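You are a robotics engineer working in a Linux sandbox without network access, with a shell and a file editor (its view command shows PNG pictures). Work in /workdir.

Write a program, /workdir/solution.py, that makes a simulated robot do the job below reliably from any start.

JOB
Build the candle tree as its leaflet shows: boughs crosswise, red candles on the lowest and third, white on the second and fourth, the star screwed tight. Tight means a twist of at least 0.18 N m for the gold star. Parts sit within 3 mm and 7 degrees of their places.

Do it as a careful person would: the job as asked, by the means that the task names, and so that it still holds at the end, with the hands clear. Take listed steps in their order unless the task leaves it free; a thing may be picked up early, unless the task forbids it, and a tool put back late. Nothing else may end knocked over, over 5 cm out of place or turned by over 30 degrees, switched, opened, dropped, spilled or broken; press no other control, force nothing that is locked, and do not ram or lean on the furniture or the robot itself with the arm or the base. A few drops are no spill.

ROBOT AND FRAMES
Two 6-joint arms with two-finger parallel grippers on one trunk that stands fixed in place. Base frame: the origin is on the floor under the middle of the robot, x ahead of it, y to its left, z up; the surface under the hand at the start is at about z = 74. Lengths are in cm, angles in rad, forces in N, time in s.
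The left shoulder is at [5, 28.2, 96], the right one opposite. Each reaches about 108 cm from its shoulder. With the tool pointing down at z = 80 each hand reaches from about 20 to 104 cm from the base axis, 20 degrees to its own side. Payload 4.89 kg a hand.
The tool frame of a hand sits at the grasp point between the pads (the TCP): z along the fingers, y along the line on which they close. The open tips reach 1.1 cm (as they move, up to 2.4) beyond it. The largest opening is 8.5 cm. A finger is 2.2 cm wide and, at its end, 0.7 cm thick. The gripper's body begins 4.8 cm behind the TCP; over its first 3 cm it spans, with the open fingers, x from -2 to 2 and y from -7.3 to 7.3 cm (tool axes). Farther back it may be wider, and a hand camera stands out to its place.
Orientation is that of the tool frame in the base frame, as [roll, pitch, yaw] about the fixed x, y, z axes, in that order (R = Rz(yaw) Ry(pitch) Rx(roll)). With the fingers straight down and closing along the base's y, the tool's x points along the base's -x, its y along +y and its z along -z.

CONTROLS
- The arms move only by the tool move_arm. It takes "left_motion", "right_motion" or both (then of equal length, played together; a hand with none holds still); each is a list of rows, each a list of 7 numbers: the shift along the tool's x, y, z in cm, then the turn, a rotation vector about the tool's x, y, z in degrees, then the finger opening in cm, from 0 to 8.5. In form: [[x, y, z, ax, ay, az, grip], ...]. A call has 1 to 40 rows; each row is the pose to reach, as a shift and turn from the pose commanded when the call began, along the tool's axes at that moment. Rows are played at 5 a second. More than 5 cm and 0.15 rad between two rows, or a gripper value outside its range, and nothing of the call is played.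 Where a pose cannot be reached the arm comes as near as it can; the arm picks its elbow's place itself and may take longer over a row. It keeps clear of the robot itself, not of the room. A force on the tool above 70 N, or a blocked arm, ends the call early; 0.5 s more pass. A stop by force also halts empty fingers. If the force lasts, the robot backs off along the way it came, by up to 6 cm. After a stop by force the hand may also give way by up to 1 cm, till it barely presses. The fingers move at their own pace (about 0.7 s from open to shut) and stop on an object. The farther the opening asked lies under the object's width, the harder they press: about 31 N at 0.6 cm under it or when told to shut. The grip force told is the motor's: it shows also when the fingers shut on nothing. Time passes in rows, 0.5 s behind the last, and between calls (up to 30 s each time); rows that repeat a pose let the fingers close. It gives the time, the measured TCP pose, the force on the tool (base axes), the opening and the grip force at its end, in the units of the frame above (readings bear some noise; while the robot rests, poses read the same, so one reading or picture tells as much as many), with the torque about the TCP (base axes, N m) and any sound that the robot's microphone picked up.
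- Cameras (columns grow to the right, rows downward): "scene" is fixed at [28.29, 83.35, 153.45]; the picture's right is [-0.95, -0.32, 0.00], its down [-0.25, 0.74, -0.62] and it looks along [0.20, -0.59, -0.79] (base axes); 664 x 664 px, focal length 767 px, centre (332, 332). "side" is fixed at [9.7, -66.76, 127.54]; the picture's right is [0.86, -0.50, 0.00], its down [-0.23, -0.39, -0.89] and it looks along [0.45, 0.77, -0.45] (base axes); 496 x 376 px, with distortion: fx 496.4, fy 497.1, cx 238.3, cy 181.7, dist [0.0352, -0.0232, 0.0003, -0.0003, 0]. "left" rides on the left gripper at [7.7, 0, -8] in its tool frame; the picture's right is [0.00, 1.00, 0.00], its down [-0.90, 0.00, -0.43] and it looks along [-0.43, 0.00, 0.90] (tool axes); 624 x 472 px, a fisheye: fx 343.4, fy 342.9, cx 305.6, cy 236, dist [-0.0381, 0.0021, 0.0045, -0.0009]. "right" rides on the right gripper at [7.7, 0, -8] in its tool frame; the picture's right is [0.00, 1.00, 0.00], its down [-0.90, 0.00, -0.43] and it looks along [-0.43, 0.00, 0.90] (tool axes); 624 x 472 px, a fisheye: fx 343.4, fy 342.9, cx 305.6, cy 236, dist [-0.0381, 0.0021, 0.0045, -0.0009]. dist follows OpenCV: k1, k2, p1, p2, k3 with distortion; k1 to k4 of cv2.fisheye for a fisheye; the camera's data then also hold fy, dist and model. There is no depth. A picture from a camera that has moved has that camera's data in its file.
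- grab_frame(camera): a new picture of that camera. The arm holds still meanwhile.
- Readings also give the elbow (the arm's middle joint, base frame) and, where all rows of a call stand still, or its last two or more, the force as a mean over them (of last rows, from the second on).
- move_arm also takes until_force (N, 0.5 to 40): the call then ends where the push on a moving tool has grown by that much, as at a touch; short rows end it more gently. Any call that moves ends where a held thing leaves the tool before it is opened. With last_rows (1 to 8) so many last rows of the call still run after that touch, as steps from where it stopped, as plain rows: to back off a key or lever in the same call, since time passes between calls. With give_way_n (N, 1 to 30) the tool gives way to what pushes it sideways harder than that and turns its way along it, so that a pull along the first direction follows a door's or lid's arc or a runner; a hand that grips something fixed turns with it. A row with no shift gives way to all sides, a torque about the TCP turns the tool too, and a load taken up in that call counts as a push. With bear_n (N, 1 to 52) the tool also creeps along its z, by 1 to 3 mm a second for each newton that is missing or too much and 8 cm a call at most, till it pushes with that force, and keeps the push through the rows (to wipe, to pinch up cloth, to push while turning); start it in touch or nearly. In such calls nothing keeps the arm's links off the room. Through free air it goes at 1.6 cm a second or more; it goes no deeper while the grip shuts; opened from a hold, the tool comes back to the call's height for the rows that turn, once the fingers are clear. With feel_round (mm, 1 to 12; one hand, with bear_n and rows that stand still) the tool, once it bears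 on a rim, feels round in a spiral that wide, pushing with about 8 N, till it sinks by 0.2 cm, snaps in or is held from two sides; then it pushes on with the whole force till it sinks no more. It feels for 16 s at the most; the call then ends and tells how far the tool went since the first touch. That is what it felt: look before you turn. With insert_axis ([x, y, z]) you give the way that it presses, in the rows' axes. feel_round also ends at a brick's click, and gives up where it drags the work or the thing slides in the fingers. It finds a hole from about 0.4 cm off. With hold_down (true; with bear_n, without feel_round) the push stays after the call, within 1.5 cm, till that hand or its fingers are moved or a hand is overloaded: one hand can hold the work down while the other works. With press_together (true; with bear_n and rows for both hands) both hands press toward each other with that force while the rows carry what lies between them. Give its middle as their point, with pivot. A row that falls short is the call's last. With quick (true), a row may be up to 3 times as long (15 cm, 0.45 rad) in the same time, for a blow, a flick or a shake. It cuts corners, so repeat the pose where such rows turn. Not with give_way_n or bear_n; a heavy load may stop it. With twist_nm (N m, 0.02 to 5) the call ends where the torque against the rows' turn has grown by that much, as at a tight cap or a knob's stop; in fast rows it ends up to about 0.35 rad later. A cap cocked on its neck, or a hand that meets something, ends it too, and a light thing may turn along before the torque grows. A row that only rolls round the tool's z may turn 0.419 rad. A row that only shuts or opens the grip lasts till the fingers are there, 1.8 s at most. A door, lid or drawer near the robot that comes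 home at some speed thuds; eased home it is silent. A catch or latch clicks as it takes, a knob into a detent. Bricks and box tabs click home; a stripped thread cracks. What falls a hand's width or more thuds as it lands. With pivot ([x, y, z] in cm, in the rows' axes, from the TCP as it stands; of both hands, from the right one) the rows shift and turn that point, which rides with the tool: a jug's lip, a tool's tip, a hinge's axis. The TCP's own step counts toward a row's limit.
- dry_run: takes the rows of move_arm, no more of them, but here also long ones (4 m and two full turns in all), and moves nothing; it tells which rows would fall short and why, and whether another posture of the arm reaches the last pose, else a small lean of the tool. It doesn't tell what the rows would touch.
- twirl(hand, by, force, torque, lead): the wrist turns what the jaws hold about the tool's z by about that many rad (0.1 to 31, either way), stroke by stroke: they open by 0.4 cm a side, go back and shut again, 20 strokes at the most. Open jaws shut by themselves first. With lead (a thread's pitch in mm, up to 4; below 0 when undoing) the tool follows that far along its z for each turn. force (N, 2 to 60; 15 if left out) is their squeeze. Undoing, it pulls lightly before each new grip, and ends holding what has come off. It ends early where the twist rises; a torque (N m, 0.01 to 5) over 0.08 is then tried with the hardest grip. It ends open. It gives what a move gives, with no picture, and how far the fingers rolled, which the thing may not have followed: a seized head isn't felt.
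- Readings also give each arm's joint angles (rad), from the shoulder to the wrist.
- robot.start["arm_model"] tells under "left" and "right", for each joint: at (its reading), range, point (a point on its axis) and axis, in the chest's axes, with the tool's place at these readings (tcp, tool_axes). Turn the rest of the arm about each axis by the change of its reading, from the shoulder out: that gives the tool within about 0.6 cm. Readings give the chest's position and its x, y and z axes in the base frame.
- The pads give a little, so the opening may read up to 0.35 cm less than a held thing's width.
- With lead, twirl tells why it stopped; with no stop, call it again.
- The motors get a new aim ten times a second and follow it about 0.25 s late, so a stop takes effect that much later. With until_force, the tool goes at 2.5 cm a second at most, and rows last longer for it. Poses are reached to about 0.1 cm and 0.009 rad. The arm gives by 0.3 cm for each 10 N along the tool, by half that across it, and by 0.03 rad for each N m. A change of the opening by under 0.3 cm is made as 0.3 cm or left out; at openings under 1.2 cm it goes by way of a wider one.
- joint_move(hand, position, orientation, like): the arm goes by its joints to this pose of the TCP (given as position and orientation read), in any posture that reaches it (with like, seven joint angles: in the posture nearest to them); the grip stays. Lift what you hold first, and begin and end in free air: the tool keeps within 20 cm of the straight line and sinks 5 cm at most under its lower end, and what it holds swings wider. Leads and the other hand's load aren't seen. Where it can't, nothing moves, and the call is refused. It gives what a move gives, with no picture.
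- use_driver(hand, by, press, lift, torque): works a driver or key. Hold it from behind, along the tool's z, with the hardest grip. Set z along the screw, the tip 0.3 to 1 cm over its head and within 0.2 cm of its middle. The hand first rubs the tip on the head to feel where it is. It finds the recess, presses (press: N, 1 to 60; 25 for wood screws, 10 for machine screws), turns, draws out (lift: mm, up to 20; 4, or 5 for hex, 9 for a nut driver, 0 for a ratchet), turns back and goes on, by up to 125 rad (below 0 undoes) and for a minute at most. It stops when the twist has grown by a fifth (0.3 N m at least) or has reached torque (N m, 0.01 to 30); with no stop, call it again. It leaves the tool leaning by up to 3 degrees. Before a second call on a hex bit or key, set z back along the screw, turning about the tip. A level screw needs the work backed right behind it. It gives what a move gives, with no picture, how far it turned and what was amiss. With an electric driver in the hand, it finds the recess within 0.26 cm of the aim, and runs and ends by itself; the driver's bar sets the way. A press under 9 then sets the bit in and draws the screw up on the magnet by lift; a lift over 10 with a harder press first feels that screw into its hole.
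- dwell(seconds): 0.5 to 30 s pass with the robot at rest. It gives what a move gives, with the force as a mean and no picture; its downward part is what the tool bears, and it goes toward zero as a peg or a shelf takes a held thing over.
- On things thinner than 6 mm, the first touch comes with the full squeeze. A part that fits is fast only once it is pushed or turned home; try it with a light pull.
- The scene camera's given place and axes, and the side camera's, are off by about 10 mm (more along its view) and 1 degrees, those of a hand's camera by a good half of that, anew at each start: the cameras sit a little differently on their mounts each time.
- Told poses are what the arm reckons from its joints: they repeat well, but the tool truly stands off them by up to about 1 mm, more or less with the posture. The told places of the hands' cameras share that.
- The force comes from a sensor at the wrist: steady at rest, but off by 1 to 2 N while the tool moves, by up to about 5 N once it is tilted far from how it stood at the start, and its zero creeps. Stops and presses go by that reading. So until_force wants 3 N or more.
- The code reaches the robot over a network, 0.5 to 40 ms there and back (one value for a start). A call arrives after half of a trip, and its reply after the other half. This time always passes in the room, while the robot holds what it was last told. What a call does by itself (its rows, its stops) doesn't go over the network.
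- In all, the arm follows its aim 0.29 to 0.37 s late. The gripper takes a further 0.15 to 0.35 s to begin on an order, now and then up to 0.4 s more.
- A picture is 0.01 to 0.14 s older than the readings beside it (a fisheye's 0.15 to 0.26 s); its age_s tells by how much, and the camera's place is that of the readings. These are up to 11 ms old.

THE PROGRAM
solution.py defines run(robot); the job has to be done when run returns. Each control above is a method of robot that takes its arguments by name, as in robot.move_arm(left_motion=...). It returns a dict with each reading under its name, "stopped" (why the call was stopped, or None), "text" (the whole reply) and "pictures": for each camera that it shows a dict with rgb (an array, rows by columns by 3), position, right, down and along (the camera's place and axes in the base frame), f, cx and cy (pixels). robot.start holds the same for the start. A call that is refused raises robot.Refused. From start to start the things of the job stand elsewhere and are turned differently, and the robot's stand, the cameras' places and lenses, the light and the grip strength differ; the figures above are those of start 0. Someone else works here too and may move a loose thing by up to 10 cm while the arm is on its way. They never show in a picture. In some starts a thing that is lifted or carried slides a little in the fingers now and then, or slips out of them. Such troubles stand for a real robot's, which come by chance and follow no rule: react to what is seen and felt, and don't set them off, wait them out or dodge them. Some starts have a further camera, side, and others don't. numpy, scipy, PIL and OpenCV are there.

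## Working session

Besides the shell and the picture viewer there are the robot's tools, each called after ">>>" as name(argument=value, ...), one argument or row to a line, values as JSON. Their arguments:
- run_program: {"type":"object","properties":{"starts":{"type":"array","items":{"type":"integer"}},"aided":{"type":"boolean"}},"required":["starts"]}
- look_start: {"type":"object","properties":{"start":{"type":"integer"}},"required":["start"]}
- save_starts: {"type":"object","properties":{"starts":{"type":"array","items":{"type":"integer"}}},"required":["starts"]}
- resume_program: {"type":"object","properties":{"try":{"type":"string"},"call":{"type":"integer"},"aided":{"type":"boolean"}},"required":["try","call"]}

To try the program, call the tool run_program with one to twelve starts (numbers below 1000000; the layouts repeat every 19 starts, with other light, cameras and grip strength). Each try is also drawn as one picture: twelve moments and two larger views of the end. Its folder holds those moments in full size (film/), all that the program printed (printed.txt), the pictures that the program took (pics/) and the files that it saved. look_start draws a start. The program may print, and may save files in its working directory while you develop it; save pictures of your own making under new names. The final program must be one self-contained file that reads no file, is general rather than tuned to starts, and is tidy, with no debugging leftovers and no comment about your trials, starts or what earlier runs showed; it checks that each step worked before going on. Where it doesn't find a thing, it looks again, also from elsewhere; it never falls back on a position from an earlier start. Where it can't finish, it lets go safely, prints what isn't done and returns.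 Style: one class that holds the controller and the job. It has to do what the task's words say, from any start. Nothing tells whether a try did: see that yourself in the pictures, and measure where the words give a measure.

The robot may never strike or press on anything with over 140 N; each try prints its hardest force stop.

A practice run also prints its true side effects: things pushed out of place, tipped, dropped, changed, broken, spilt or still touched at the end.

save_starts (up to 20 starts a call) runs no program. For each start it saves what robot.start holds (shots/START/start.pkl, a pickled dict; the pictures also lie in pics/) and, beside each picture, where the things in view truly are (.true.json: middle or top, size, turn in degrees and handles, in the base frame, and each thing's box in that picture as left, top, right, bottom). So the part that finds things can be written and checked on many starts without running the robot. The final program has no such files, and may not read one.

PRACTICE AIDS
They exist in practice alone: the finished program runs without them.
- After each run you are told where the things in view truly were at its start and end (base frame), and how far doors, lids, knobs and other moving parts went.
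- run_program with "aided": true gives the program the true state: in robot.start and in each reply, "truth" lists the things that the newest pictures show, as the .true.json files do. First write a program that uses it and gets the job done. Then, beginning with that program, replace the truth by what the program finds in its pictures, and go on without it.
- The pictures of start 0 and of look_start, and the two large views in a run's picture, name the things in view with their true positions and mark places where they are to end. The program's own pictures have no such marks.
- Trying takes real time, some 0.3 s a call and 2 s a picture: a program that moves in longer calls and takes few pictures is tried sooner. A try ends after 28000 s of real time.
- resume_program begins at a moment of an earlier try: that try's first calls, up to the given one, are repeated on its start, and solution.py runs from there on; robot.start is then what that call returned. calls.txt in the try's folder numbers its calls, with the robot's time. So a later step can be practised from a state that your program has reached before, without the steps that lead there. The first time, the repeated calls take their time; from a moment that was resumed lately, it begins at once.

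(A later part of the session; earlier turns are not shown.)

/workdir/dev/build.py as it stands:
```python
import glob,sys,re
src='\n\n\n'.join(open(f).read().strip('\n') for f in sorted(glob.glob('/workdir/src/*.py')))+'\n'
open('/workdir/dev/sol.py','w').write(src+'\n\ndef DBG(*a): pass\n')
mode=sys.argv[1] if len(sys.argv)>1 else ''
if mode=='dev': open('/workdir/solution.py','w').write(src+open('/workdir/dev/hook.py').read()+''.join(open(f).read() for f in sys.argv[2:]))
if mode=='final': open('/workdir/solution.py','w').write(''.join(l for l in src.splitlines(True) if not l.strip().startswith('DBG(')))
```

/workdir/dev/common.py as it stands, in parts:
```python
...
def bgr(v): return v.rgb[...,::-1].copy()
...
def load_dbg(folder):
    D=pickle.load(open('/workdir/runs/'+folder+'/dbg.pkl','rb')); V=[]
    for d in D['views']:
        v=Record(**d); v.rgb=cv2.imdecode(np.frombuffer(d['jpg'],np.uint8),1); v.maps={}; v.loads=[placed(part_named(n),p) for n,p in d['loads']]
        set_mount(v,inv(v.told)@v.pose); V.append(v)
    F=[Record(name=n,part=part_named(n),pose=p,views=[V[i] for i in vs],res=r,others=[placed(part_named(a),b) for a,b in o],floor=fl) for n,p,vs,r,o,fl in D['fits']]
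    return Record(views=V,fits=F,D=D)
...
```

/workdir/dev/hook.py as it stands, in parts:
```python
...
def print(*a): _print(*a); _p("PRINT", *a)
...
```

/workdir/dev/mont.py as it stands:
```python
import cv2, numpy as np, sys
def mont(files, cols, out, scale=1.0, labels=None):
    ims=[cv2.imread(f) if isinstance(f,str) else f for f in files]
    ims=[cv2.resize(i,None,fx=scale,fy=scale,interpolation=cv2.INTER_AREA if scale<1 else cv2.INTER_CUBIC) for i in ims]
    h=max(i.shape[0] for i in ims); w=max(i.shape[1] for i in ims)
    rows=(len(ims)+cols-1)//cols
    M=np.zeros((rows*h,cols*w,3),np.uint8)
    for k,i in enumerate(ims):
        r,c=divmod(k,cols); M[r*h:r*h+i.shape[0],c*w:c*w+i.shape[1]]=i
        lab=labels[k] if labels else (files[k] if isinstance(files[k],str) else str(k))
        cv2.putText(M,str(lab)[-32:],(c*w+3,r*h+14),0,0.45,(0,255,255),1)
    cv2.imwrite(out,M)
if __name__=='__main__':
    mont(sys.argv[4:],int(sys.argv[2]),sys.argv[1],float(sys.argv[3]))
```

>>> run_program(
  starts=[108,109,110,111,112,113,114,115,116,117],
)

```text
start 108: the program ran to its end; ended at 1305 s after 738 calls; force stops 0; side effects: none; picture: runs/058_start108/film.png
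truly, at the start (base frame, cm): red tree stand middle [56.6, 2.4, 85.5], turned -180.0 degrees; longest green bough middle [52.1, 40.1, 74.6], turned -2.0 degrees; red candle middle [50.6, -13.5, 77.3], turned 88.0 degrees; red candle middle [54.9, -18.2, 77.3], turned 88.0 degrees; wooden bead middle [46.5, -7.1, 75.2], turned -73.0 degrees; long green bough middle [47.7, 52.0, 74.6], turned 3.0 degrees; white candle middle [50.3, -22.5, 77.3], turned 88.0 degrees; white candle middle [54.7, -27.2, 77.3], turned 88.0 degrees; wooden bead middle [45.3, -1.0, 75.2], turned -158.0 degrees; middle green bough middle [43.8, 28.3, 74.6], turned -27.0 degrees; red candle middle [50.2, -27.0, 77.3], turned 88.0 degrees; red candle middle [55.1, -13.7, 77.3], turned 88.0 degrees; wooden bead middle [39.3, 4.3, 75.2], turned 44.0 degrees; short green bough middle [47.3, 46.8, 74.6], turned 1.0 degrees; white candle middle [50.4, -18.0, 77.3], turned 88.0 degrees; white candle middle [54.8, -22.7, 77.3], turned 88.0 degrees
truly, at the end (base frame, cm): red tree stand middle [56.6, 2.4, 85.5], turned 180.0 degrees; longest green bough middle [56.7, 2.4, 77.8], turned -91.0 degrees; red candle middle [56.5, -9.0, 80.2], turned 44.0 degrees; red candle middle [56.9, 9.8, 87.6], turned 1.0 degrees; wooden bead middle [56.7, 2.4, 83.3], turned -88.0 degrees; long green bough middle [56.7, 2.4, 81.5], turned 179.0 degrees; white candle middle [62.0, 2.5, 91.3], turned 119.0 degrees; white candle middle [47.3, 2.5, 83.9], turned 44.0 degrees; wooden bead middle [56.6, 2.5, 79.6], turned -142.0 degrees; middle green bough middle [56.7, 2.4, 85.2], turned 89.0 degrees; red candle middle [56.5, -5.0, 87.6], turned -2.0 degrees; red candle middle [56.9, 13.8, 80.2], turned 43.0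 degrees; wooden bead middle [56.6, 2.4, 87.0], turned 44.0 degrees; short green bough middle [56.6, 2.5, 88.9], turned -180.0 degrees; white candle middle [66.1, 2.3, 83.9], turned -4.0 degrees; white candle middle [51.2, 2.4, 91.3], turned 87.0 degrees
The candle tree is built and its star is tight.

start 109: the program ran to its end; ended at 1402 s after 812 calls; force stops 0; side effects: none; picture: runs/058_start109/film.png
truly, at the start (base frame, cm): red tree stand middle [54.7, 15.8, 85.5], turned -136.0 degrees; longest green bough middle [53.8, 48.5, 74.6], turned -170.0 degrees; red candle middle [62.1, 0.3, 77.3], turned 85.0 degrees; red candle middle [66.2, -4.6, 77.3], turned 85.0 degrees; wooden bead middle [41.4, 5.3, 75.2], turned 121.0 degrees; long green bough middle [50.8, 60.5, 74.6], turned 0.0 degrees; white candle middle [61.4, -8.7, 77.3], turned 85.0 degrees; white candle middle [65.5, -13.6, 77.3], turned 85.0 degrees; wooden bead middle [52.6, -3.1, 75.2], turned -50.0 degrees; middle green bough middle [50.8, 35.3, 74.6], turned 175.0 degrees; red candle middle [61.0, -13.2, 77.3], turned 85.0 degrees; red candle middle [66.6, -0.1, 77.3], turned 85.0 degrees; wooden bead middle [54.5, -12.1, 75.2], turned -177.0 degrees; short green bough middle [53.0, 55.3, 74.6], turned 0.0 degrees; white candle middle [61.7, -4.2, 77.3], turned 85.0 degrees; white candle middle [65.8, -9.1, 77.3], turned 85.0 degrees
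truly, at the end (base frame, cm): red tree stand middle [54.7, 15.8, 85.5], turned -136.0 degrees; longest green bough middle [54.7, 15.8, 77.8], turned 134.0 degrees; red candle middle [46.7, 23.9, 80.2], turned 89.0 degrees; red candle middle [59.8, 10.4, 87.6], turned 39.0 degrees; wooden bead middle [54.6, 15.8, 83.3], turned 119.0 degrees; long green bough middle [54.7, 15.8, 81.5], turned -137.0 degrees; white candle middle [61.6, 22.2, 83.9], turned 39.0 degrees; white candle middle [50.8, 12.1, 91.3], turned 86.0 degrees; wooden bead middle [54.7, 15.8, 87.0], turned -51.0 degrees; middle green bough middle [54.7, 15.8, 85.2], turned 133.0 degrees; red candle middle [49.6, 21.2, 87.6], turned 81.0 degrees; red candle middle [62.6, 7.6, 80.2], turned 87.0 degrees; wooden bead middle [54.6, 15.8, 90.7], turned 164.0 degrees; short green bough middle [54.7, 15.8, 88.9], turned 43.0 degrees; white candle middle [47.7, 9.4, 83.9], turned 42.0 degrees; white candle middle [58.7, 19.5, 91.3], turned 97.0 degrees
Trying again: the 14 cm bough is not where it was.
The candle tree is built and its star is tight.

start 110: the program ran to its end; ended at 3649 s after 1200 calls; force stops 0; side effects: none; picture: runs/058_start110/film.png
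truly, at the start (base frame, cm): red tree stand middle [34.8, 34.9, 85.5], turned 155.0 degrees; longest green bough middle [41.9, 53.6, 74.6], turned -1.0 degrees; red candle middle [48.1, 12.1, 77.3], turned 54.0 degrees; red candle middle [49.2, 5.8, 77.3], turned 54.0 degrees; wooden bead middle [31.8, -12.3, 75.2], turned -121.0 degrees; long green bough middle [44.1, 67.1, 74.6], turned -4.0 degrees; white candle middle [42.9, 4.8, 77.3], turned 54.0 degrees; white candle middle [43.9, -1.5, 77.3], turned 54.0 degrees; wooden bead middle [44.2, -8.2, 75.2], turned -81.0 degrees; middle green bough middle [46.4, 47.0, 74.6], turned 0.0 degrees; red candle middle [40.3, 1.1, 77.3], turned 54.0 degrees; red candle middle [51.8, 9.5, 77.3], turned 54.0 degrees; wooden bead middle [39.3, -11.9, 75.2], turned 0.0 degrees; short green bough middle [41.9, 59.8, 74.6], turned -1.0 degrees; white candle middle [45.5, 8.4, 77.3], turned 54.0 degrees; white candle middle [46.5, 2.2, 77.3], turned 54.0 degrees
truly, at the end (base frame, cm): red tree stand middle [34.8, 34.9, 85.5], turned 155.0 degrees; longest green bough middle [34.8, 34.8, 77.8], turned -25.0 degrees; red candle middle [45.1, 29.9, 80.2], turned 116.0 degrees; red candle middle [49.2, 5.8, 77.3], turned 54.0 degrees; wooden bead middle [31.8, -12.3, 75.2], turned -121.0 degrees; long green bough middle [44.1, 67.1, 74.6], turned -4.0 degrees; white candle middle [42.9, 4.8, 77.3], turned 54.0 degrees; white candle middle [43.9, -1.5, 77.3], turned 54.0 degrees; wooden bead middle [44.2, -8.2, 75.2], turned -81.0 degrees; middle green bough middle [46.4, 47.0, 74.6], turned 0.0 degrees; red candle middle [40.3, 1.1, 77.3], turned 54.0 degrees; red candle middle [32.0, 55.1, 76.7], turned 58.0 degrees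; wooden bead middle [39.3, -11.9, 75.2], turned 0.0 degrees; short green bough middle [41.9, 59.8, 74.6], turned -1.0 degrees; white candle middle [45.5, 8.4, 77.3], turned 54.0 degrees; white candle middle [46.5, 2.2, 77.3], turned 54.0 degrees
Trying again: the red candle does not go into its cup.
Trying again: there is no room to mount the red candle as it is held.
Trying again: there is no room to handle the red candle.
Trying again: there is no room to handle the red candle.
Trying again: there is no room to handle the red candle.
Trying again: there is no room to handle the red candle.
Trying again: there is no room to handle the red candle.
Trying again: no red candle was found.
Trying again: no red candle was found.
Trying again: no red candle was found.
Trying again: no red candle was found.
Trying again: no red candle was found.
The job is not done: no red candle was found.
Not on the tree: 22 cm bough, 18 cm bough, 14 cm bough, 10 cm bough, star, red candle, white candle, red candle, white candle, red candle, white candle, white candle, bead, bead, bead, bead

start 111: the program ran to its end; ended at 1393 s after 799 calls; force stops 0; side effects: none; picture: runs/058_start111/film.png
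truly, at the start (base frame, cm): red tree stand middle [53.6, 10.6, 85.5], turned -2.0 degrees; longest green bough middle [56.2, 38.3, 74.6], turned -4.0 degrees; red candle middle [50.2, -19.2, 77.3], turned 119.0 degrees; red candle middle [56.3, -21.0, 77.3], turned 119.0 degrees; wooden bead middle [43.6, -32.8, 75.2], turned 160.0 degrees; long green bough middle [42.6, 45.6, 74.6], turned 4.0 degrees; white candle middle [54.6, -27.1, 77.3], turned 119.0 degrees; white candle middle [60.7, -28.8, 77.3], turned 119.0 degrees; wooden bead middle [75.5, -21.2, 75.2], turned 131.0 degrees; middle green bough middle [64.3, 22.1, 74.6], turned -92.0 degrees; red candle middle [56.8, -31.0, 77.3], turned 119.0 degrees; red candle middle [54.2, -17.0, 77.3], turned 119.0 degrees; wooden bead middle [52.3, -0.9, 75.2], turned -41.0 degrees; short green bough middle [42.0, 11.7, 74.6], turned -88.0 degrees; white candle middle [52.4, -23.1, 77.3], turned 119.0 degrees; white candle middle [58.5, -24.9, 77.3], turned 119.0 degrees
truly, at the end (base frame, cm): red tree stand middle [53.6, 10.6, 85.5], turned -2.0 degrees; longest green bough middle [53.6, 10.6, 77.8], turned 88.0 degrees; red candle middle [54.0, 22.0, 80.2], turned 131.0 degrees; red candle middle [54.1, 18.0, 87.6], turned 86.0 degrees; wooden bead middle [53.5, 10.6, 94.4], turned 155.0 degrees; long green bough middle [53.6, 10.6, 81.5], turned 177.0 degrees; white candle middle [63.0, 10.1, 83.9], turned 87.0 degrees; white candle middle [44.2, 11.0, 83.9], turned 177.0 degrees; wooden bead middle [53.6, 10.5, 87.0], turned 70.0 degrees; middle green bough middle [53.6, 10.6, 85.2], turned 86.0 degrees; red candle middle [53.1, -0.8, 80.2], turned 132.0 degrees; red candle middle [53.1, 3.2,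 87.6], turned 176.0 degrees; wooden bead middle [53.6, 10.6, 90.7], turned -33.0 degrees; short green bough middle [53.6, 10.6, 88.9], turned -3.0 degrees; white candle middle [58.9, 10.3, 91.3], turned 144.0 degrees; white candle middle [48.2, 10.9, 91.3], turned 116.0 degrees
The candle tree is built and its star is tight.

start 112: the program ran to its end; ended at 2089 s after 1339 calls; force stops 0; side effects: kit chutney tipped; kit chutney was pushed out of place; kit chutney was dropped, not set down; picture: runs/058_start112/film.png
truly, at the start (base frame, cm): red tree stand middle [56.8, 7.2, 85.5], turned -75.0 degrees; longest green bough middle [50.2, 34.9, 74.6], turned -15.0 degrees; red candle middle [55.2, -6.5, 77.3], turned 102.0 degrees; red candle middle [60.6, -9.9, 77.3], turned 102.0 degrees; wooden bead middle [43.3, 5.8, 75.2], turned -18.0 degrees; long green bough middle [47.5, 52.8, 74.6], turned 175.0 degrees; white candle middle [57.1, -15.3, 77.3], turned 102.0 degrees; white candle middle [62.5, -18.7, 77.3], turned 102.0 degrees; wooden bead middle [39.3, -8.8, 75.2], turned 22.0 degrees; middle green bough middle [53.7, 21.6, 74.6], turned -14.0 degrees; red candle middle [58.1, -19.7, 77.3], turned 102.0 degrees; red candle middle [59.6, -5.5, 77.3], turned 102.0 degrees; wooden bead middle [67.8, -29.4, 75.2], turned -152.0 degrees; short green bough middle [39.8, 44.3, 74.6], turned -174.0 degrees; white candle middle [56.2, -10.9, 77.3], turned 102.0 degrees; white candle middle [61.5, -14.3, 77.3], turned 102.0 degrees
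truly, at the end (base frame, cm): red tree stand middle [54.5, 8.2, 85.5], turned -78.0 degrees; longest green bough middle [54.5, 8.2, 77.8], turned -168.0 degrees; red candle middle [65.7, 10.6, 80.2], turned 127.0 degrees; red candle middle [47.3, 6.7, 87.6], turned 113.0 degrees; wooden bead middle [54.5, 8.2, 87.0], turned -18.0 degrees; long green bough middle [54.5, 8.2, 81.5], turned -78.0 degrees; white candle middle [53.4, 13.5, 91.3], turned 54.0 degrees; white candle middle [56.5, -1.0, 83.9], turned 102.0 degrees; wooden bead middle [54.5, 8.3, 90.7], turned 139.0 degrees; middle green bough middle [54.5, 8.2, 85.2], turned 12.0 degrees; red candle middle [61.7, 9.8, 87.6], turned 112.0 degrees; red candle middle [43.4, 5.8, 80.2], turned 56.0 degrees; wooden bead middle [54.5, 8.2, 79.6], turned -80.0 degrees; short green bough middle [54.5, 8.2, 88.9], turned -78.0 degrees; white candle middle [52.6, 17.4, 83.9], turned 99.0 degrees; white candle middle [55.6, 2.9, 91.3], turned 55.0 degrees
Trying again: the bead slipped out of the fingers.
Trying again: the 18 cm bough slipped out of the fingers.
Trying again: no bead was found.
Trying again: something is in the way of the right hand.
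Trying again: something is in the way of the right hand.
Trying again: the fingers missed the bead.
Trying again: something is in the way of the right hand.
Trying again: something is in the way of the right hand.
Trying again: the fingers missed the bead.
Trying again: something is in the way of the right hand.
Trying again: the fingers missed the bead.
Trying again: the bead is not where it was.
Trying again: the bead is not where it was.
Trying again: something is in the way of the right hand.
The job is not done: something is in the way of the right hand.
Not on the tree: star, bead

start 113: the program ran to its end; ended at 1420 s after 839 calls; force stops 0; side effects: none; picture: runs/058_start113/film.png
truly, at the start (base frame, cm): red tree stand middle [52.8, 8.9, 85.5], turned 2.0 degrees; longest green bough middle [62.3, 30.9, 74.6], turned 88.0 degrees; red candle middle [57.7, -8.6, 77.3], turned 96.0 degrees; red candle middle [62.6, -12.6, 77.3], turned 96.0 degrees; wooden bead middle [53.7, -28.6, 75.2], turned -106.0 degrees; long green bough middle [42.3, 51.9, 74.6], turned -3.0 degrees; white candle middle [58.6, -17.5, 77.3], turned 96.0 degrees; white candle middle [63.6, -21.5, 77.3], turned 96.0 degrees; wooden bead middle [43.6, -20.3, 75.2], turned 138.0 degrees; middle green bough middle [36.9, 2.4, 74.6], turned -75.0 degrees; red candle middle [59.1, -22.0, 77.3], turned 96.0 degrees; red candle middle [62.2, -8.1, 77.3], turned 96.0 degrees; wooden bead middle [50.9, -4.5, 75.2], turned 2.0 degrees; short green bough middle [46.1, 39.6, 74.6], turned 9.0 degrees; white candle middle [58.2, -13.1, 77.3], turned 96.0 degrees; white candle middle [63.1, -17.1, 77.3], turned 96.0 degrees
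truly, at the end (base frame, cm): red tree stand middle [54.5, 5.9, 85.5], turned 2.0 degrees; longest green bough middle [54.5, 5.9, 77.8], turned 2.0 degrees; red candle middle [43.1, 5.6, 80.2], turned 46.0 degrees; red candle middle [47.2, 5.9, 87.6], turned 95.0 degrees; wooden bead middle [54.5, 5.9, 94.4], turned -107.0 degrees; long green bough middle [54.6, 5.9, 81.5], turned 91.0 degrees; white candle middle [54.5, 11.3, 91.3], turned 38.0 degrees; white candle middle [54.8, -3.5, 83.9], turned -177.0 degrees; wooden bead middle [54.5, 5.9, 87.0], turned -150.0 degrees; middle green bough middle [54.6, 5.9, 85.2], turned -179.0 degrees; red candle middle [61.9, 5.9, 87.6], turned 94.0 degrees; red candle middle [65.9, 6.3, 80.2], turned 93.0 degrees; wooden bead middle [54.5, 5.9, 79.6], turned -42.0 degrees; short green bough middle [54.5, 5.9, 88.9], turned -89.0 degrees; white candle middle [54.3, 15.3, 83.9], turned 99.0 degrees; white candle middle [54.6, 0.5, 91.3], turned 161.0 degrees
Trying again: the stand is not where it was.
The candle tree is built and its star is tight.

start 114: the program ran to its end; ended at 1271 s after 749 calls; force stops 0; side effects: none; picture: runs/058_start114/film.png
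truly, at the start (base frame, cm): red tree stand middle [50.3, 9.1, 85.5], turned 103.0 degrees; longest green bough middle [54.9, 44.5, 74.6], turned 3.0 degrees; red candle middle [64.8, -1.9, 77.3], turned 87.0 degrees; red candle middle [69.0, -6.6, 77.3], turned 87.0 degrees; wooden bead middle [56.3, 23.1, 75.2], turned 64.0 degrees; long green bough middle [50.7, 56.7, 74.6], turned -4.0 degrees; white candle middle [64.3, -10.9, 77.3], turned 87.0 degrees; white candle middle [68.5, -15.6, 77.3], turned 87.0 degrees; wooden bead middle [38.4, -16.8, 75.2], turned 76.0 degrees; middle green bough middle [62.6, 32.1, 74.6], turned -9.0 degrees; red candle middle [64.0, -15.4, 77.3], turned 87.0 degrees; red candle middle [69.3, -2.1, 77.3], turned 87.0 degrees; wooden bead middle [79.0, -14.2, 75.2], turned -139.0 degrees; short green bough middle [64.3, 50.5, 74.6], turned 0.0 degrees; white candle middle [64.5, -6.4, 77.3], turned 87.0 degrees; white candle middle [68.8, -11.1, 77.3], turned 87.0 degrees
truly, at the end (base frame, cm): red tree stand middle [50.2, 9.1, 85.5], turned 103.0 degrees; longest green bough middle [50.3, 9.1, 77.8], turned -76.0 degrees; red candle middle [47.6, 20.1, 80.2], turned 78.0 degrees; red candle middle [48.5, 16.3, 87.6], turned 11.0 degrees; wooden bead middle [50.3, 9.1, 79.6], turned -89.0 degrees; long green bough middle [50.3, 9.1, 81.5], turned -167.0 degrees; white candle middle [59.5, 11.2, 83.9], turned 9.0 degrees; white candle middle [44.9, 7.8, 91.3], turned 148.0 degrees; wooden bead middle [50.2, 9.1, 87.0], turned 129.0 degrees; middle green bough middle [50.2, 9.1, 85.2], turned -77.0 degrees; red candle middle [53.0, -2.0, 80.2], turned 147.0 degrees; red candle middle [51.9, 1.9, 87.6], turned 54.0 degrees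; wooden bead middle [50.3, 9.1, 90.7], turned 115.0 degrees; short green bough middle [50.2, 9.1, 88.9], turned 13.0 degrees; white candle middle [41.1, 6.9, 83.9], turned 57.0 degrees; white candle middle [55.5, 10.3, 91.3], turned 70.0 degrees
The candle tree is built and its star is tight.

start 115: the program ran to its end; ended at 1381 s after 787 calls; force stops 0; side effects: none; picture: runs/058_start115/film.png
truly, at the start (base frame, cm): red tree stand middle [45.4, 18.3, 85.5], turned 96.0 degrees; longest green bough middle [47.0, 49.3, 74.6], turned 5.0 degrees; red candle middle [58.2, 0.8, 77.3], turned 90.0 degrees; red candle middle [62.7, -3.7, 77.3], turned 90.0 degrees; wooden bead middle [52.0, -13.5, 75.2], turned 12.0 degrees; long green bough middle [44.2, 62.2, 74.6], turned 168.0 degrees; white candle middle [58.2, -8.2, 77.3], turned 90.0 degrees; white candle middle [62.7, -12.7, 77.3], turned 90.0 degrees; wooden bead middle [43.7, -0.4, 75.2], turned -51.0 degrees; middle green bough middle [61.2, 27.5, 74.6], turned -68.0 degrees; red candle middle [58.2, -12.7, 77.3], turned 90.0 degrees; red candle middle [62.7, 0.8, 77.3], turned 90.0 degrees; wooden bead middle [43.1, 5.6, 75.2], turned -6.0 degrees; short green bough middle [50.1, 55.3, 74.6], turned 0.0 degrees; white candle middle [58.2, -3.7, 77.3], turned 90.0 degrees; white candle middle [62.7, -8.2, 77.3], turned 90.0 degrees
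truly, at the end (base frame, cm): red tree stand middle [45.4, 18.4, 85.5], turned 96.0 degrees; longest green bough middle [45.4, 18.4, 77.8], turned -84.0 degrees; red candle middle [44.2, 29.7, 80.2], turned 141.0 degrees; red candle middle [46.2, 11.0, 87.6], turned 7.0 degrees; wooden bead middle [45.4, 18.3, 87.0], turned 80.0 degrees; long green bough middle [45.4, 18.3, 81.5], turned 6.0 degrees; white candle middle [40.0, 17.7, 91.3], turned 65.0 degrees; white candle middle [36.1, 17.3, 83.9], turned -39.0 degrees; wooden bead middle [45.4, 18.4, 83.3], turned -73.0 degrees; middle green bough middle [45.4, 18.4, 85.2], turned -84.0 degrees; red candle middle [46.7, 7.0, 80.2], turned 51.0 degrees; red candle middle [44.6, 25.8, 87.6], turned 96.0 degrees; wooden bead middle [45.4, 18.4, 90.7], turned 30.0 degrees; short green bough middle [45.4, 18.3, 88.9], turned -174.0 degrees; white candle middle [54.8, 19.4, 83.9], turned -39.0 degrees; white candle middle [50.8, 19.0, 91.3], turned 65.0 degrees
The candle tree is built and its star is tight.

start 116: the program ran to its end; ended at 2901 s after 1250 calls; force stops 0; side effects: none; picture: runs/058_start116/film.png
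truly, at the start (base frame, cm): red tree stand middle [46.0, 18.0, 85.5], turned -168.0 degrees; longest green bough middle [45.4, 46.7, 74.6], turned 9.0 degrees; red candle middle [58.4, -5.8, 77.3], turned 82.0 degrees; red candle middle [62.2, -10.9, 77.3], turned 82.0 degrees; wooden bead middle [56.9, 1.2, 75.2], turned 28.0 degrees; long green bough middle [48.0, 54.8, 74.6], turned -2.0 degrees; white candle middle [57.1, -14.7, 77.3], turned 82.0 degrees; white candle middle [61.0, -19.8, 77.3], turned 82.0 degrees; wooden bead middle [45.8, 5.5, 75.2], turned 53.0 degrees; middle green bough middle [50.6, 39.0, 74.6], turned -3.0 degrees; red candle middle [56.5, -19.2, 77.3], turned 82.0 degrees; red candle middle [62.9, -6.4, 77.3], turned 82.0 degrees; wooden bead middle [51.0, -28.8, 75.2], turned -136.0 degrees; short green bough middle [46.2, 31.8, 74.6], turned 175.0 degrees; white candle middle [57.8, -10.2, 77.3], turned 82.0 degrees; white candle middle [61.6, -15.3, 77.3], turned 82.0 degrees
truly, at the end (base frame, cm): red tree stand middle [46.0, 18.0, 85.5], turned -168.0 degrees; longest green bough middle [46.0, 18.0, 77.8], turned -78.0 degrees; red candle middle [43.6, 29.2, 80.2], turned 145.0 degrees; red candle middle [44.4, 25.2, 87.6], turned 13.0 degrees; wooden bead middle [46.0, 17.9, 83.3], turned 172.0 degrees; long green bough middle [46.0, 17.9, 81.5], turned -168.0 degrees; white candle middle [51.2, 19.1, 91.3], turned 58.0 degrees; white candle middle [36.8, 16.0, 83.9], turned -35.0 degrees; wooden bead middle [46.0, 18.0, 79.6], turned 42.0 degrees; middle green bough middle [46.0, 17.9, 85.2], turned -78.0 degrees; red candle middle [48.3, 6.8, 80.2], turned 90.0 degrees; red candle middle [47.6, 10.7, 87.6], turned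 43.0 degrees; wooden bead middle [46.0, 18.0, 90.7], turned 10.0 degrees; short green bough middle [46.0, 17.9, 88.9], turned 12.0 degrees; white candle middle [55.1, 19.9, 83.9], turned 16.0 degrees; white candle middle [40.7, 16.8, 91.3], turned 89.0 degrees
Trying again: the 26 cm bough is not where it was.
Trying again: the bead slipped out of the fingers.
Trying again: there is no room to handle the bead.
Trying again: there is no room to handle the bead.
Trying again: something is in the way of the left hand.
Trying again: something is in the way of the left hand.
Trying again: there is no room to handle the bead.
Trying again: something is in the way of the left hand.
Trying again: there is no room to handle the bead.
Trying again: there is no room to handle the bead.
Trying again: there is no room to handle the bead.
Trying again: there is no room to handle the bead.
Trying again: the bead is not where it was.
Trying again: no bead was found.
The job is not done: no bead was found.
Not on the tree: star, bead

start 117: the program ran to its end; ended at 1329 s after 784 calls; force stops 0; side effects: none; picture: runs/058_start117/film.png
truly, at the start (base frame, cm): red tree stand middle [51.3, 13.0, 85.5], turned 138.0 degrees; longest green bough middle [54.8, 39.1, 74.6], turned 1.0 degrees; red candle middle [58.6, -10.2, 77.3], turned 90.0 degrees; red candle middle [63.1, -14.7, 77.3], turned 90.0 degrees; wooden bead middle [34.5, 24.4, 75.2], turned 115.0 degrees; long green bough middle [47.9, 50.9, 74.6], turned -1.0 degrees; white candle middle [58.6, -19.2, 77.3], turned 90.0 degrees; white candle middle [63.1, -23.7, 77.3], turned 90.0 degrees; wooden bead middle [50.2, -24.1, 75.2], turned -123.0 degrees; middle green bough middle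 [49.2, 26.1, 74.6], turned -1.0 degrees; red candle middle [58.6, -23.7, 77.3], turned 90.0 degrees; red candle middle [63.1, -10.2, 77.3], turned 90.0 degrees; wooden bead middle [44.9, -26.7, 75.2], turned 2.0 degrees; short green bough middle [52.2, 45.1, 74.6], turned 0.0 degrees; white candle middle [58.6, -14.7, 77.3], turned 90.0 degrees; white candle middle [63.1, -19.2, 77.3], turned 90.0 degrees
truly, at the end (base frame, cm): red tree stand middle [51.3, 13.0, 85.5], turned 138.0 degrees; longest green bough middle [51.2, 13.0, 77.8], turned -42.0 degrees; red candle middle [56.7, 8.0, 87.6], turned 92.0 degrees; red candle middle [59.7, 5.3, 80.2], turned 92.0 degrees; wooden bead middle [51.3, 12.9, 83.3], turned -179.0 degrees; long green bough middle [51.3, 12.9, 81.5], turned -132.0 degrees; white candle middle [47.6, 9.0, 91.3], turned 138.0 degrees; white candle middle [44.9, 6.0, 83.9], turned 47.0 degrees; wooden bead middle [51.2, 12.9, 90.7], turned -15.0 degrees; middle green bough middle [51.3, 13.0, 85.2], turned 137.0 degrees; red candle middle [42.8, 20.6, 80.2], turned -177.0 degrees; red candle middle [45.9, 18.1, 87.6], turned 78.0 degrees; wooden bead middle [51.3, 13.0, 87.0], turned 36.0 degrees; short green bough middle [51.3, 13.0, 88.9], turned 47.0 degrees; white candle middle [57.6, 19.9, 83.9], turned 2.0 degrees; white candle middle [54.9, 16.9, 91.3], turned 108.0 degrees
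Trying again: the bead is not where it was.
The candle tree is built and its star is tight.
```

```bash
cd /workdir && echo level; grep -h "^level" runs/058_*/log.txt | sort -k5 -n | tail -4; grep -h "^level" runs/058_*/log.txt | sort -k6 -n | head -4; echo there; grep -h "^there" runs/058_*/log.txt | sort -k4 -n | tail -5; echo twist; for d in runs/058_*; do grep "^  twist" $d/log.txt | tail -1 | cut -c1-14; done | tr '\n' ' '
```

```text
level
level 14 cm bough 0.50 0.84
level 14 cm bough 0.50 0.96
level 22 cm bough 1.80 0.91
level 18 cm bough 3.80 0.87
level 10 cm bough 0.30 0.73
level 10 cm bough 0.20 0.78
level 10 cm bough 0.00 0.79
level 14 cm bough 0.50 0.84
there
there 0.94 0.96 0.07
there 0.67 0.00 0.08
there 0.74 0.00 0.08
there 0.74 0.00 0.09
there 0.76 0.00 0.09
twist
  twist 0.30 [   twist 0.26 [   twist 0.27 [   twist 0.26 [   twist 0.27 [   twist 0.26 [   twist 0.26 [ 
```

```bash
cd /workdir
grep "^site\|^costs" runs/058_start110/log.txt | head -6; n=$(grep -n "^plan red candle" runs/058_start110/log.txt | sed -n 2p | cut -d: -f1); tail -n +$n runs/058_start110/log.txt | grep -v "^ *look\|^there\|^locate" | head -75 | cut -c1-210 | awk '!/^ *mv/ || /stopped|short|reach/' 
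```

```text
costs [1.45 0.02 0.01 0.96 0.01 1.75] False
costs [0.96 0.01 1.7  1.09 0.01 0.09] False
site [4.187991554565802, 3.862449385228681]
plan red candle 18 ('left', 3.12, [array([52.14,  9.76,  5.91, -5.75, 21.49, 29.6 ]), array([24.91, 40.11,  8.9 , -6.58, 21.7 , 34.32])])
closed red candle None [-0.1  0.4 -0.2] 42.90
  tree [ 0.03 -0.11] 0.85 true None
    bough [-0.    0.03  0.01  0.07  0.18 -0.08] 0.97 1.00
held [-0.02  0.    0.03  0.    0.29  0.  ] 0.75 true None
    bough [ 0.   -0.03  0.1  -0.69 -0.61 -0.05] 0.95 0.99
    bough [ 0.03 -0.04 -0.01 -0.32  2.22 -0.19] 0.86 0.97
planted [0. 0. 0.] [-0.01 -0.09  0.58  0.86  1.26  0.31] []
    bough [-0.02 -0.03 -0.01 -0.37  1.82  0.11] 0.93 1.00
planted [0.1 0.  0. ] [ 0.05 -0.14  1.    2.25  2.48  0.2 ] []
    bough [-0.04 -0.03  0.01  0.14 -1.81  0.21] 0.89 1.00
planted [0.05 0.09 0.  ] [-0.    0.01  0.64  0.76  1.45 -0.02] []
    bough [ 0.01  0.04 -0.01 -0.28  1.32 -0.77] 0.90 1.00
planted [-0.05  0.09  0.  ] [-0.14 -0.06  0.88  1.7   2.75  0.79] []
    bough [-0.01 -0.02 -0.   -0.21  0.7   0.32] 0.89 1.00
planted [-0.1  0.   0. ] [-0.14 -0.04  1.07  2.32  2.77  0.41] []
    bough [-0.   -0.   -0.   -0.15  0.5  -0.09] 0.91 0.97
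planted [-0.05 -0.09  0.  ] [-0.09 -0.09  1.17  2.68  3.14  0.51] []
    bough [-0.01  0.   -0.01 -0.27  1.27  0.3 ] 0.96 1.00
planted [ 0.05 -0.09  0.  ] [-0.04 -0.14  1.4   3.55  4.4   0.27] []
PRINT Trying again: the red candle does not go into its cup.
PRINT Trying again: there is no room to mount the red candle as it is held.
    mv l t378 c238 [32.43 55.29  5.1 ] e [ 0.08  0.01 -0.22 -0.23  0.03  0.16] F [-0.1, 0.2, -0.2] w 1.27 stopped in row 8 (left hand): the force 
plan red candle 0 None
PRINT Trying again: there is no room to handle the red candle.
plan red candle 0 None
PRINT Trying again: there is no room to handle the red candle.
    cand red candle 0 [32. 55.] (1.0, 0.0)
    cand red candle 0 [63.5 19.5] (0.36, 0.0)
    cand red candle 0 [62.5  22.25] (0.47, 0.0)
    cand red candle 0 [44.5 27. ] (0.02, 0.0)
    cand red candle 90 [63. 21.] (0.62, 0.0)
    cand red candle 90 [37.5  41.75] (0.06, 0.0)
```

```bash
cd /workdir && n=$(grep -n "^plan red candle" runs/058_start110/log.txt | sed -n 2p | cut -d: -f1); tail -n +$n runs/058_start110/log.txt | grep -A22 -m1 "^held" | grep "^ *mv\|look" | cut -c1-150; echo; grep -h "^planted" runs/05[1368]_*/log.txt runs/046_*/log.txt | grep "^planted \[0. 0. 0.\]" | sed 's/.*\] \[\(.*\)\] \[\]/\1/' | awk '{print int($3*20)/20}' | sort -n | uniq -c | tr '\n' ' '; cd dev; cat > t96.py <<'E'
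from common import *
D=load_dbg('058_start110'); L=open('/workdir/runs/058_start110/log.txt').read().splitlines(); N=[]
for l in L:
    w=l.split()
    if w and w[0]=='look': last=int(w[1])
    if l.startswith('planted'): N.append(last)
ims=[cv2.resize(bgr(D.views[n])[150:400,200:420],None,fx=1.5,fy=1.5) for n in (N[1]-1,N[1],N[2],N[-1])]
cv2.imwrite('/tmp/m.png',np.hstack(ims))
E
python t96.py
```

```text
    mv l t333 c200 [24.92 40.02 10.38] e [-0.01 -0.02  0.03  0.07 -0.11 -0.09] F [-0.4, -0.4, -0.1] w 1.27 
    mv l t335 c201 [24.92 40.02  9.23] e [-0.03 -0.01  0.    0.07 -0.11 -0.09] F [0.0, 0.3, -0.1] w 1.27 
    look 48
    mv l t338 c204 [24.92 40.02 10.38] e [ 0.02 -0.02  0.04  0.07 -0.11 -0.09] F [0.1, 0.0, -1.1] w 1.27 
    mv l t338 c205 [25.02 40.02 10.38] e [-0.    0.06  0.02  0.07 -0.11 -0.09] F [-0.2, 0.3, -0.9] w 1.27 
    mv l t341 c206 [25.02 40.02  9.23] e [ 0.03  0.02 -0.04 -0.02 -0.11 -0.2 ] F [-1.0, 0.6, 1.3] w 1.27 
    look 49
    mv l t343 c209 [25.02 40.02 10.38] e [ 0.05  0.    0.01  0.07 -0.11 -0.09] F [0.4, 0.3, -1.3] w 1.27 
    mv l t344 c210 [24.97 40.1  10.38] e [-0.03  0.02 -0.02  0.07 -0.11 -0.09] F [0.1, -0.5, -0.6] w 1.27 
    mv l t346 c211 [24.97 40.1   9.23] e [ 0.06 -0.01 -0.01  0.07 -0.11 -0.09] F [0.4, 0.1, -0.7] w 1.27 
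    look 50
    mv l t349 c214 [24.97 40.1  10.38] e [-0.    0.06  0.    0.12  0.29 -0.09] F [-0.2, 0.0, -1.5] w 1.27 
    mv l t350 c215 [24.87 40.1  10.38] e [ 0.02 -0.06 -0.    0.12  0.29 -0.09] F [-0.2, 0.3, -1.4] w 1.27 
    mv l t352 c216 [24.87 40.1   9.23] e [ 0.   -0.05 -0.01  0.12  0.29 -0.09] F [0.3, 0.2, -0.3] w 1.27 
    look 51

     12 0.05      49 0.1     121 0.15      91 0.2      29 0.25       6 0.3       1 0.35       1 0.4       2 0.5       1 0.55       2 0.6       1 0.65       1 0.7       3 0.75       1 0.8       1 1.25 
```

View /tmp/m.png

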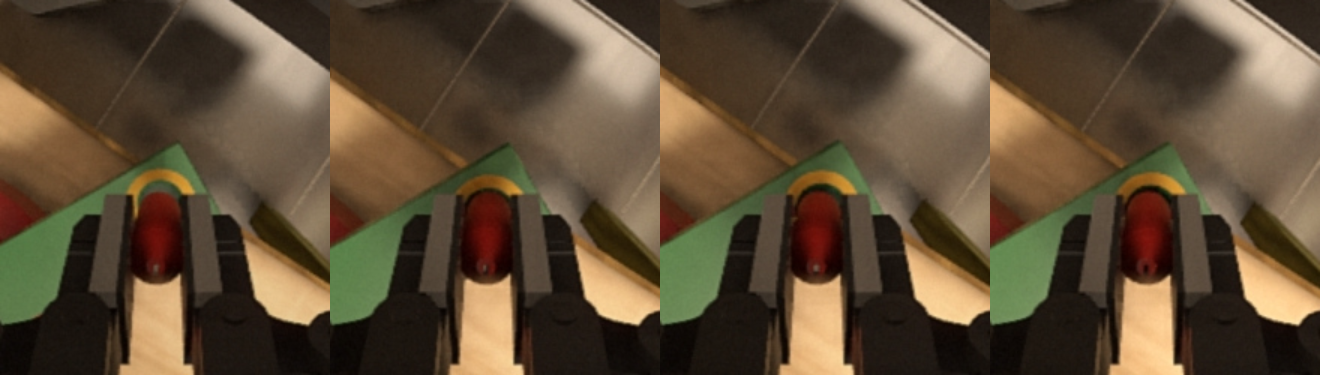

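```bash
cd /workdir && grep -n "CUP_\|def cup_seats" -A1 src/3_parts.py | head -12 | cut -c1-150; for s in 112 116; do echo == $s; f=runs/058_start$s/log.txt; n=$(grep -n "PRINT.*bead slipped" $f | head -1 | cut -d: -f1); head -$n $f | grep "^plan\|^aside" | tail -2 | cut -c1-160; head -$n $f | grep "^ *mv" | tail -2 | cut -c1-50; tail -n +$n $f | grep "^PRINT\|^stock\|^     bead\|^plan bead\|^aside\|^locate bead" | awk '/^     bead/{ if (seen[substr($0,1,18)]++) next } {print}' | cut -c1-125 | head -42; done
```

```text
8:CUP_INSET, CUP_FLOOR, RACK_FLOOR = 1.6, 0.3, 0.6
9-OVERTURNED = shift(z=BOUGH_HEIGHT) @ turn(x=180)  # a bough, cups down
--
18:def cup_seats(bough):
19:    return [shift(end * (bough.length / 2 - CUP_INSET), 0, CUP_FLOOR) for end in (-1, 1)]
20-
--
55:    marks += [circle(1.2, BOUGH_HEIGHT, end * (length / 2 - CUP_INSET)) for end in (-1, 1) if cups]
56-    bar = piece("green", rectangle(length / 2, 1.5, 0), rectangle(length / 2, 1.5, BOUGH_HEIGHT))
== 112
plan 26 cm bough 36 ('left', 2.69, [array([ 54.43,  33.93,   2.82,  30.1 ,  -3.97, 162.4 ]), array([ 50.23,   7.37,   6.02,   2.18, -20.92,  11.74])])
plan bead 116 ('right', 0.62, [array([ 35.83,   7.25,   2.83,  -4.91, -37.78, -14.27]), array([ 54.71,   7.12,   7.23,  33.63, -27.3 ,  97.68])])
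    mv r t313 c179 [57.15  7.67 28.41] e [-3.15 20
    mv r t315 c180 [36.25  7.16 28.6 ] e [ 0.04  0
PRINT Trying again: the bead slipped out of the fingers.
stock ['bead'] cpu 70
     bead [ 72.72 -20.23   1.25] 0 None
     bead [39.38 -8.65  1.25] 0 None
     bead [ 67.6  -29.43   1.25] 0 None
     bead [35.07 -1.83  1.25] 0 None
plan bead 92 ('right', 1.62, [array([ 66.59, -30.  ,   2.83,   9.85, -37.13,  28.59]), array([ 54.71,   7.12,   7.23,  33.63,
locate bead 0.83 1.00
locate bead 0.74 1.00
plan bead 68 ('right', 1.64, [array([ 72.72, -21.38,   2.83,  29.77, -29.73,  86.45]), array([ 53.47,   8.47,  10.93,  -1.04,
aside 18 cm bough [53.  34.   0.6] 1.46
plan bead 68 ('right', 1.64, [array([ 72.72, -21.38,   2.83,  29.77, -29.73,  86.45]), array([ 53.47,   8.47,  10.93,  -1.04,
locate bead 0.96 1.00
locate bead 0.83 1.00
PRINT Trying again: the 18 cm bough slipped out of the fingers.
stock ['bead'] cpu 107
     bead [54.53  8.17  5.65] 0 None
     bead [35.04 -1.76  1.25] 0 None
plan bead 48 ('right', 1.03, [array([ 33.89,  -1.73,   2.83,  -0.45, -38.  ,  -1.31]), array([ 53.31,   8.32,  14.63,  -1.04,
locate bead 0.85 1.00
locate bead 0.76 1.00
plan bead 48 ('right', 1.0, [array([ 38.27,  -8.17,   2.83,  -4.95, -37.78, -14.38]), array([ 54.81,   7.2 ,  18.33,  33.63, 
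locate bead 0.79 1.00
locate bead 0.71 1.00
stock ['bead'] cpu 147
     bead [54.46  8.24  5.65] 0 None
stock ['bead'] cpu 164
PRINT Trying again: no bead was found.
stock [] cpu 180
     bead [ 42.31 -49.73   6.01] 91 None
plan bead 24 ('right', 0.55, [array([  41.59,  -51.15,    7.15,   53.08,   32.04, -106.52]), array([ 54.7 ,   7.11,  22.03,  
locate bead 0.51 0.00
locate bead 0.52 0.00
stock [] cpu 185
     bead [ 42.71 -49.8    6.04] 95 None
PRINT Trying again: something is in the way of the right hand.
plan bead 24 ('right', 0.51, [array([ 42.18, -51.38,   7.07,  53.02,  37.94, -98.44]), array([ 54.7 ,   7.11,  22.03,  33.64,
locate bead 0.52 0.00
locate bead 0.56 0.00
stock [] cpu 189
     bead [ 42.75 -49.67   6.14] 96 None
PRINT Trying again: something is in the way of the right hand.
== 116
plan 26 cm bough 12 ('left', 3.47, [array([  48.33,   46.68,    2.84,  -31.15,   -2.78, -168.22]), array([ 46.86,  13.7 ,   6.02,  18.71, -15.09, 100.94])])
plan bead 116 ('left', -0.14, [array([  59.49,   14.26,    2.83,  -34.51,  -26.7 , -100.22]), array([ 44.93,  17.49,   7.23,   9.02, -37.27,  26.21])])
    mv l t399 c218 [46.08 15.27 28.46] e [ -6.69  
    mv l t400 c219 [59.51 14.24 24.57] e [-0.    0
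PRINT Trying again: the bead slipped out of the fingers.
stock [] cpu 89
     bead [66.76 24.51  1.53] 91 None
     bead [ 50.99 -28.62   1.25] 0 None
     bead [56.89  1.28  1.25] 0 None
     bead [ 50.67 -21.03   1.25] 0 None
     bead [38.01 -1.96  1.25] 0 None
plan bead 92 ('right', 1.73, [array([ 36.86,  -1.96,   2.83,   0.03, -38.  ,   0.07]), array([ 44.81,  18.08,   7.23,  -0.92,
locate bead 0.84 1.00
locate bead 0.75 1.00
plan bead 72 ('left', 1.77, [array([  57.46,    2.28,    2.83,  -39.39,  -22.96, -114.39]), array([ 44.94,  17.5 ,  10.93,   
locate bead 0.73 1.00
locate bead 0.76 1.00
plan bead 48 ('right', 1.2, [array([ 49.56, -20.72,   2.83,  -5.11, -37.77, -14.85]), array([ 44.83,  17.68,  14.63,   4.05, 
locate bead 0.82 1.00
locate bead 0.77 0.98
plan bead 48 ('right', 1.58, [array([ 50.18, -27.79,   2.83, -15.1 , -35.95, -43.86]), array([ 44.83,  18.09,  18.33,  -0.92,
locate bead 0.80 1.00
locate bead 0.79 1.00
plan bead 0 None
PRINT Trying again: there is no room to handle the bead.
plan bead 0 None
PRINT Trying again: there is no room to handle the bead.
plan bead 0 None
aside bead [59.  34.   1.5] 1.53
locate bead 0.90 0.00
locate bead 0.85 1.00
stock [] cpu 137
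     bead [45.96 18.02  5.65] 0 None
     bead [66.87 24.5   1.64] 92 None
PRINT Trying again: something is in the way of the left hand.
plan bead 0 None
aside bead [59.  34.   1.5] 1.77
locate bead 0.94 0.00
locate bead 0.82 1.00
stock [] cpu 141
     bead [66.88 24.5   1.6 ] 93 None
PRINT Trying again: something is in the way of the left hand.
stock [] cpu 146
     bead [66.89 24.48  1.51] 89 None
plan bead 0 None
PRINT Trying again: there is no room to handle the bead.
```

```bash
cd /workdir/dev && ls ../runs/058_start112/film | tr '\n' ' '; cat > t96.py <<'E'
from common import *
import glob
def looks(run,key):
    N=[]
    for l in open(f'/workdir/runs/{run}/log.txt').read().splitlines():
        w=l.split()
        if w and w[0]=='look': last=int(w[1])
        if l.startswith(key): N.append(last)
    return N
D=load_dbg('058_start112'); n=looks('058_start112','locate bead 0.52')[0]; s=looks('058_start112',"stock ['bead']"); print(n,s)
ims=[bgr(D.views[k]) for k in (s[0]-6,s[0]-5,n)]
D=load_dbg('058_start116'); n=looks('058_start116','locate bead 0.85 1.00')[0]
ims+=[bgr(D.views[k]) for k in (n-1,n,n+1)]
cv2.imwrite('/tmp/m.png',cv2.resize(np.vstack([np.hstack(ims[:3]),np.hstack(ims[3:])]),None,fx=.85,fy=.85,interpolation=cv2.INTER_AREA))
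E
python t96.py; grep -A6 "^locate bead 0.85 1.00" ../runs/058_start116/log.txt | grep mv | cut -c1-170
```

```text
00_0s.png 01_56s.png 02_136s.png 03_192s.png 04_303s.png 05_478s.png 06_738s.png 07_957s.png 08_1182s.png 09_1381s.png 10_1703s.png 11_2089s.png 230 [49, 100, 182, 205]
    mv l t1247 c736 [66.85 24.58  2.89] e [ 0.    0.02 -0.77  0.24  0.18 -0.13] F [-0.6, -0.7, -0.4] w 4.63 stopped in row 9 (left hand): the force 
    mv l t1250 c737 [66.8  24.58  9.87] e [-0.03 -0.01 -0.09  0.18  0.08 -0.1 ] F [0.5, -0.8, -0.5] w 4.63 
    mv l t1261 c738 [69.36 24.58 33.01] e [-0.05 -0.03 -0.04 -0.18  0.08 -0.2 ] F [0.2, -0.1, -0.5] w 0.00 
    mv l t1268 c741 [73.55 33.24 32.47] e [-0.05 -0.03 -0.02 -0.14  0.18  0.2 ] F [0.0, -0.3, 0.0] w 0.00 
```

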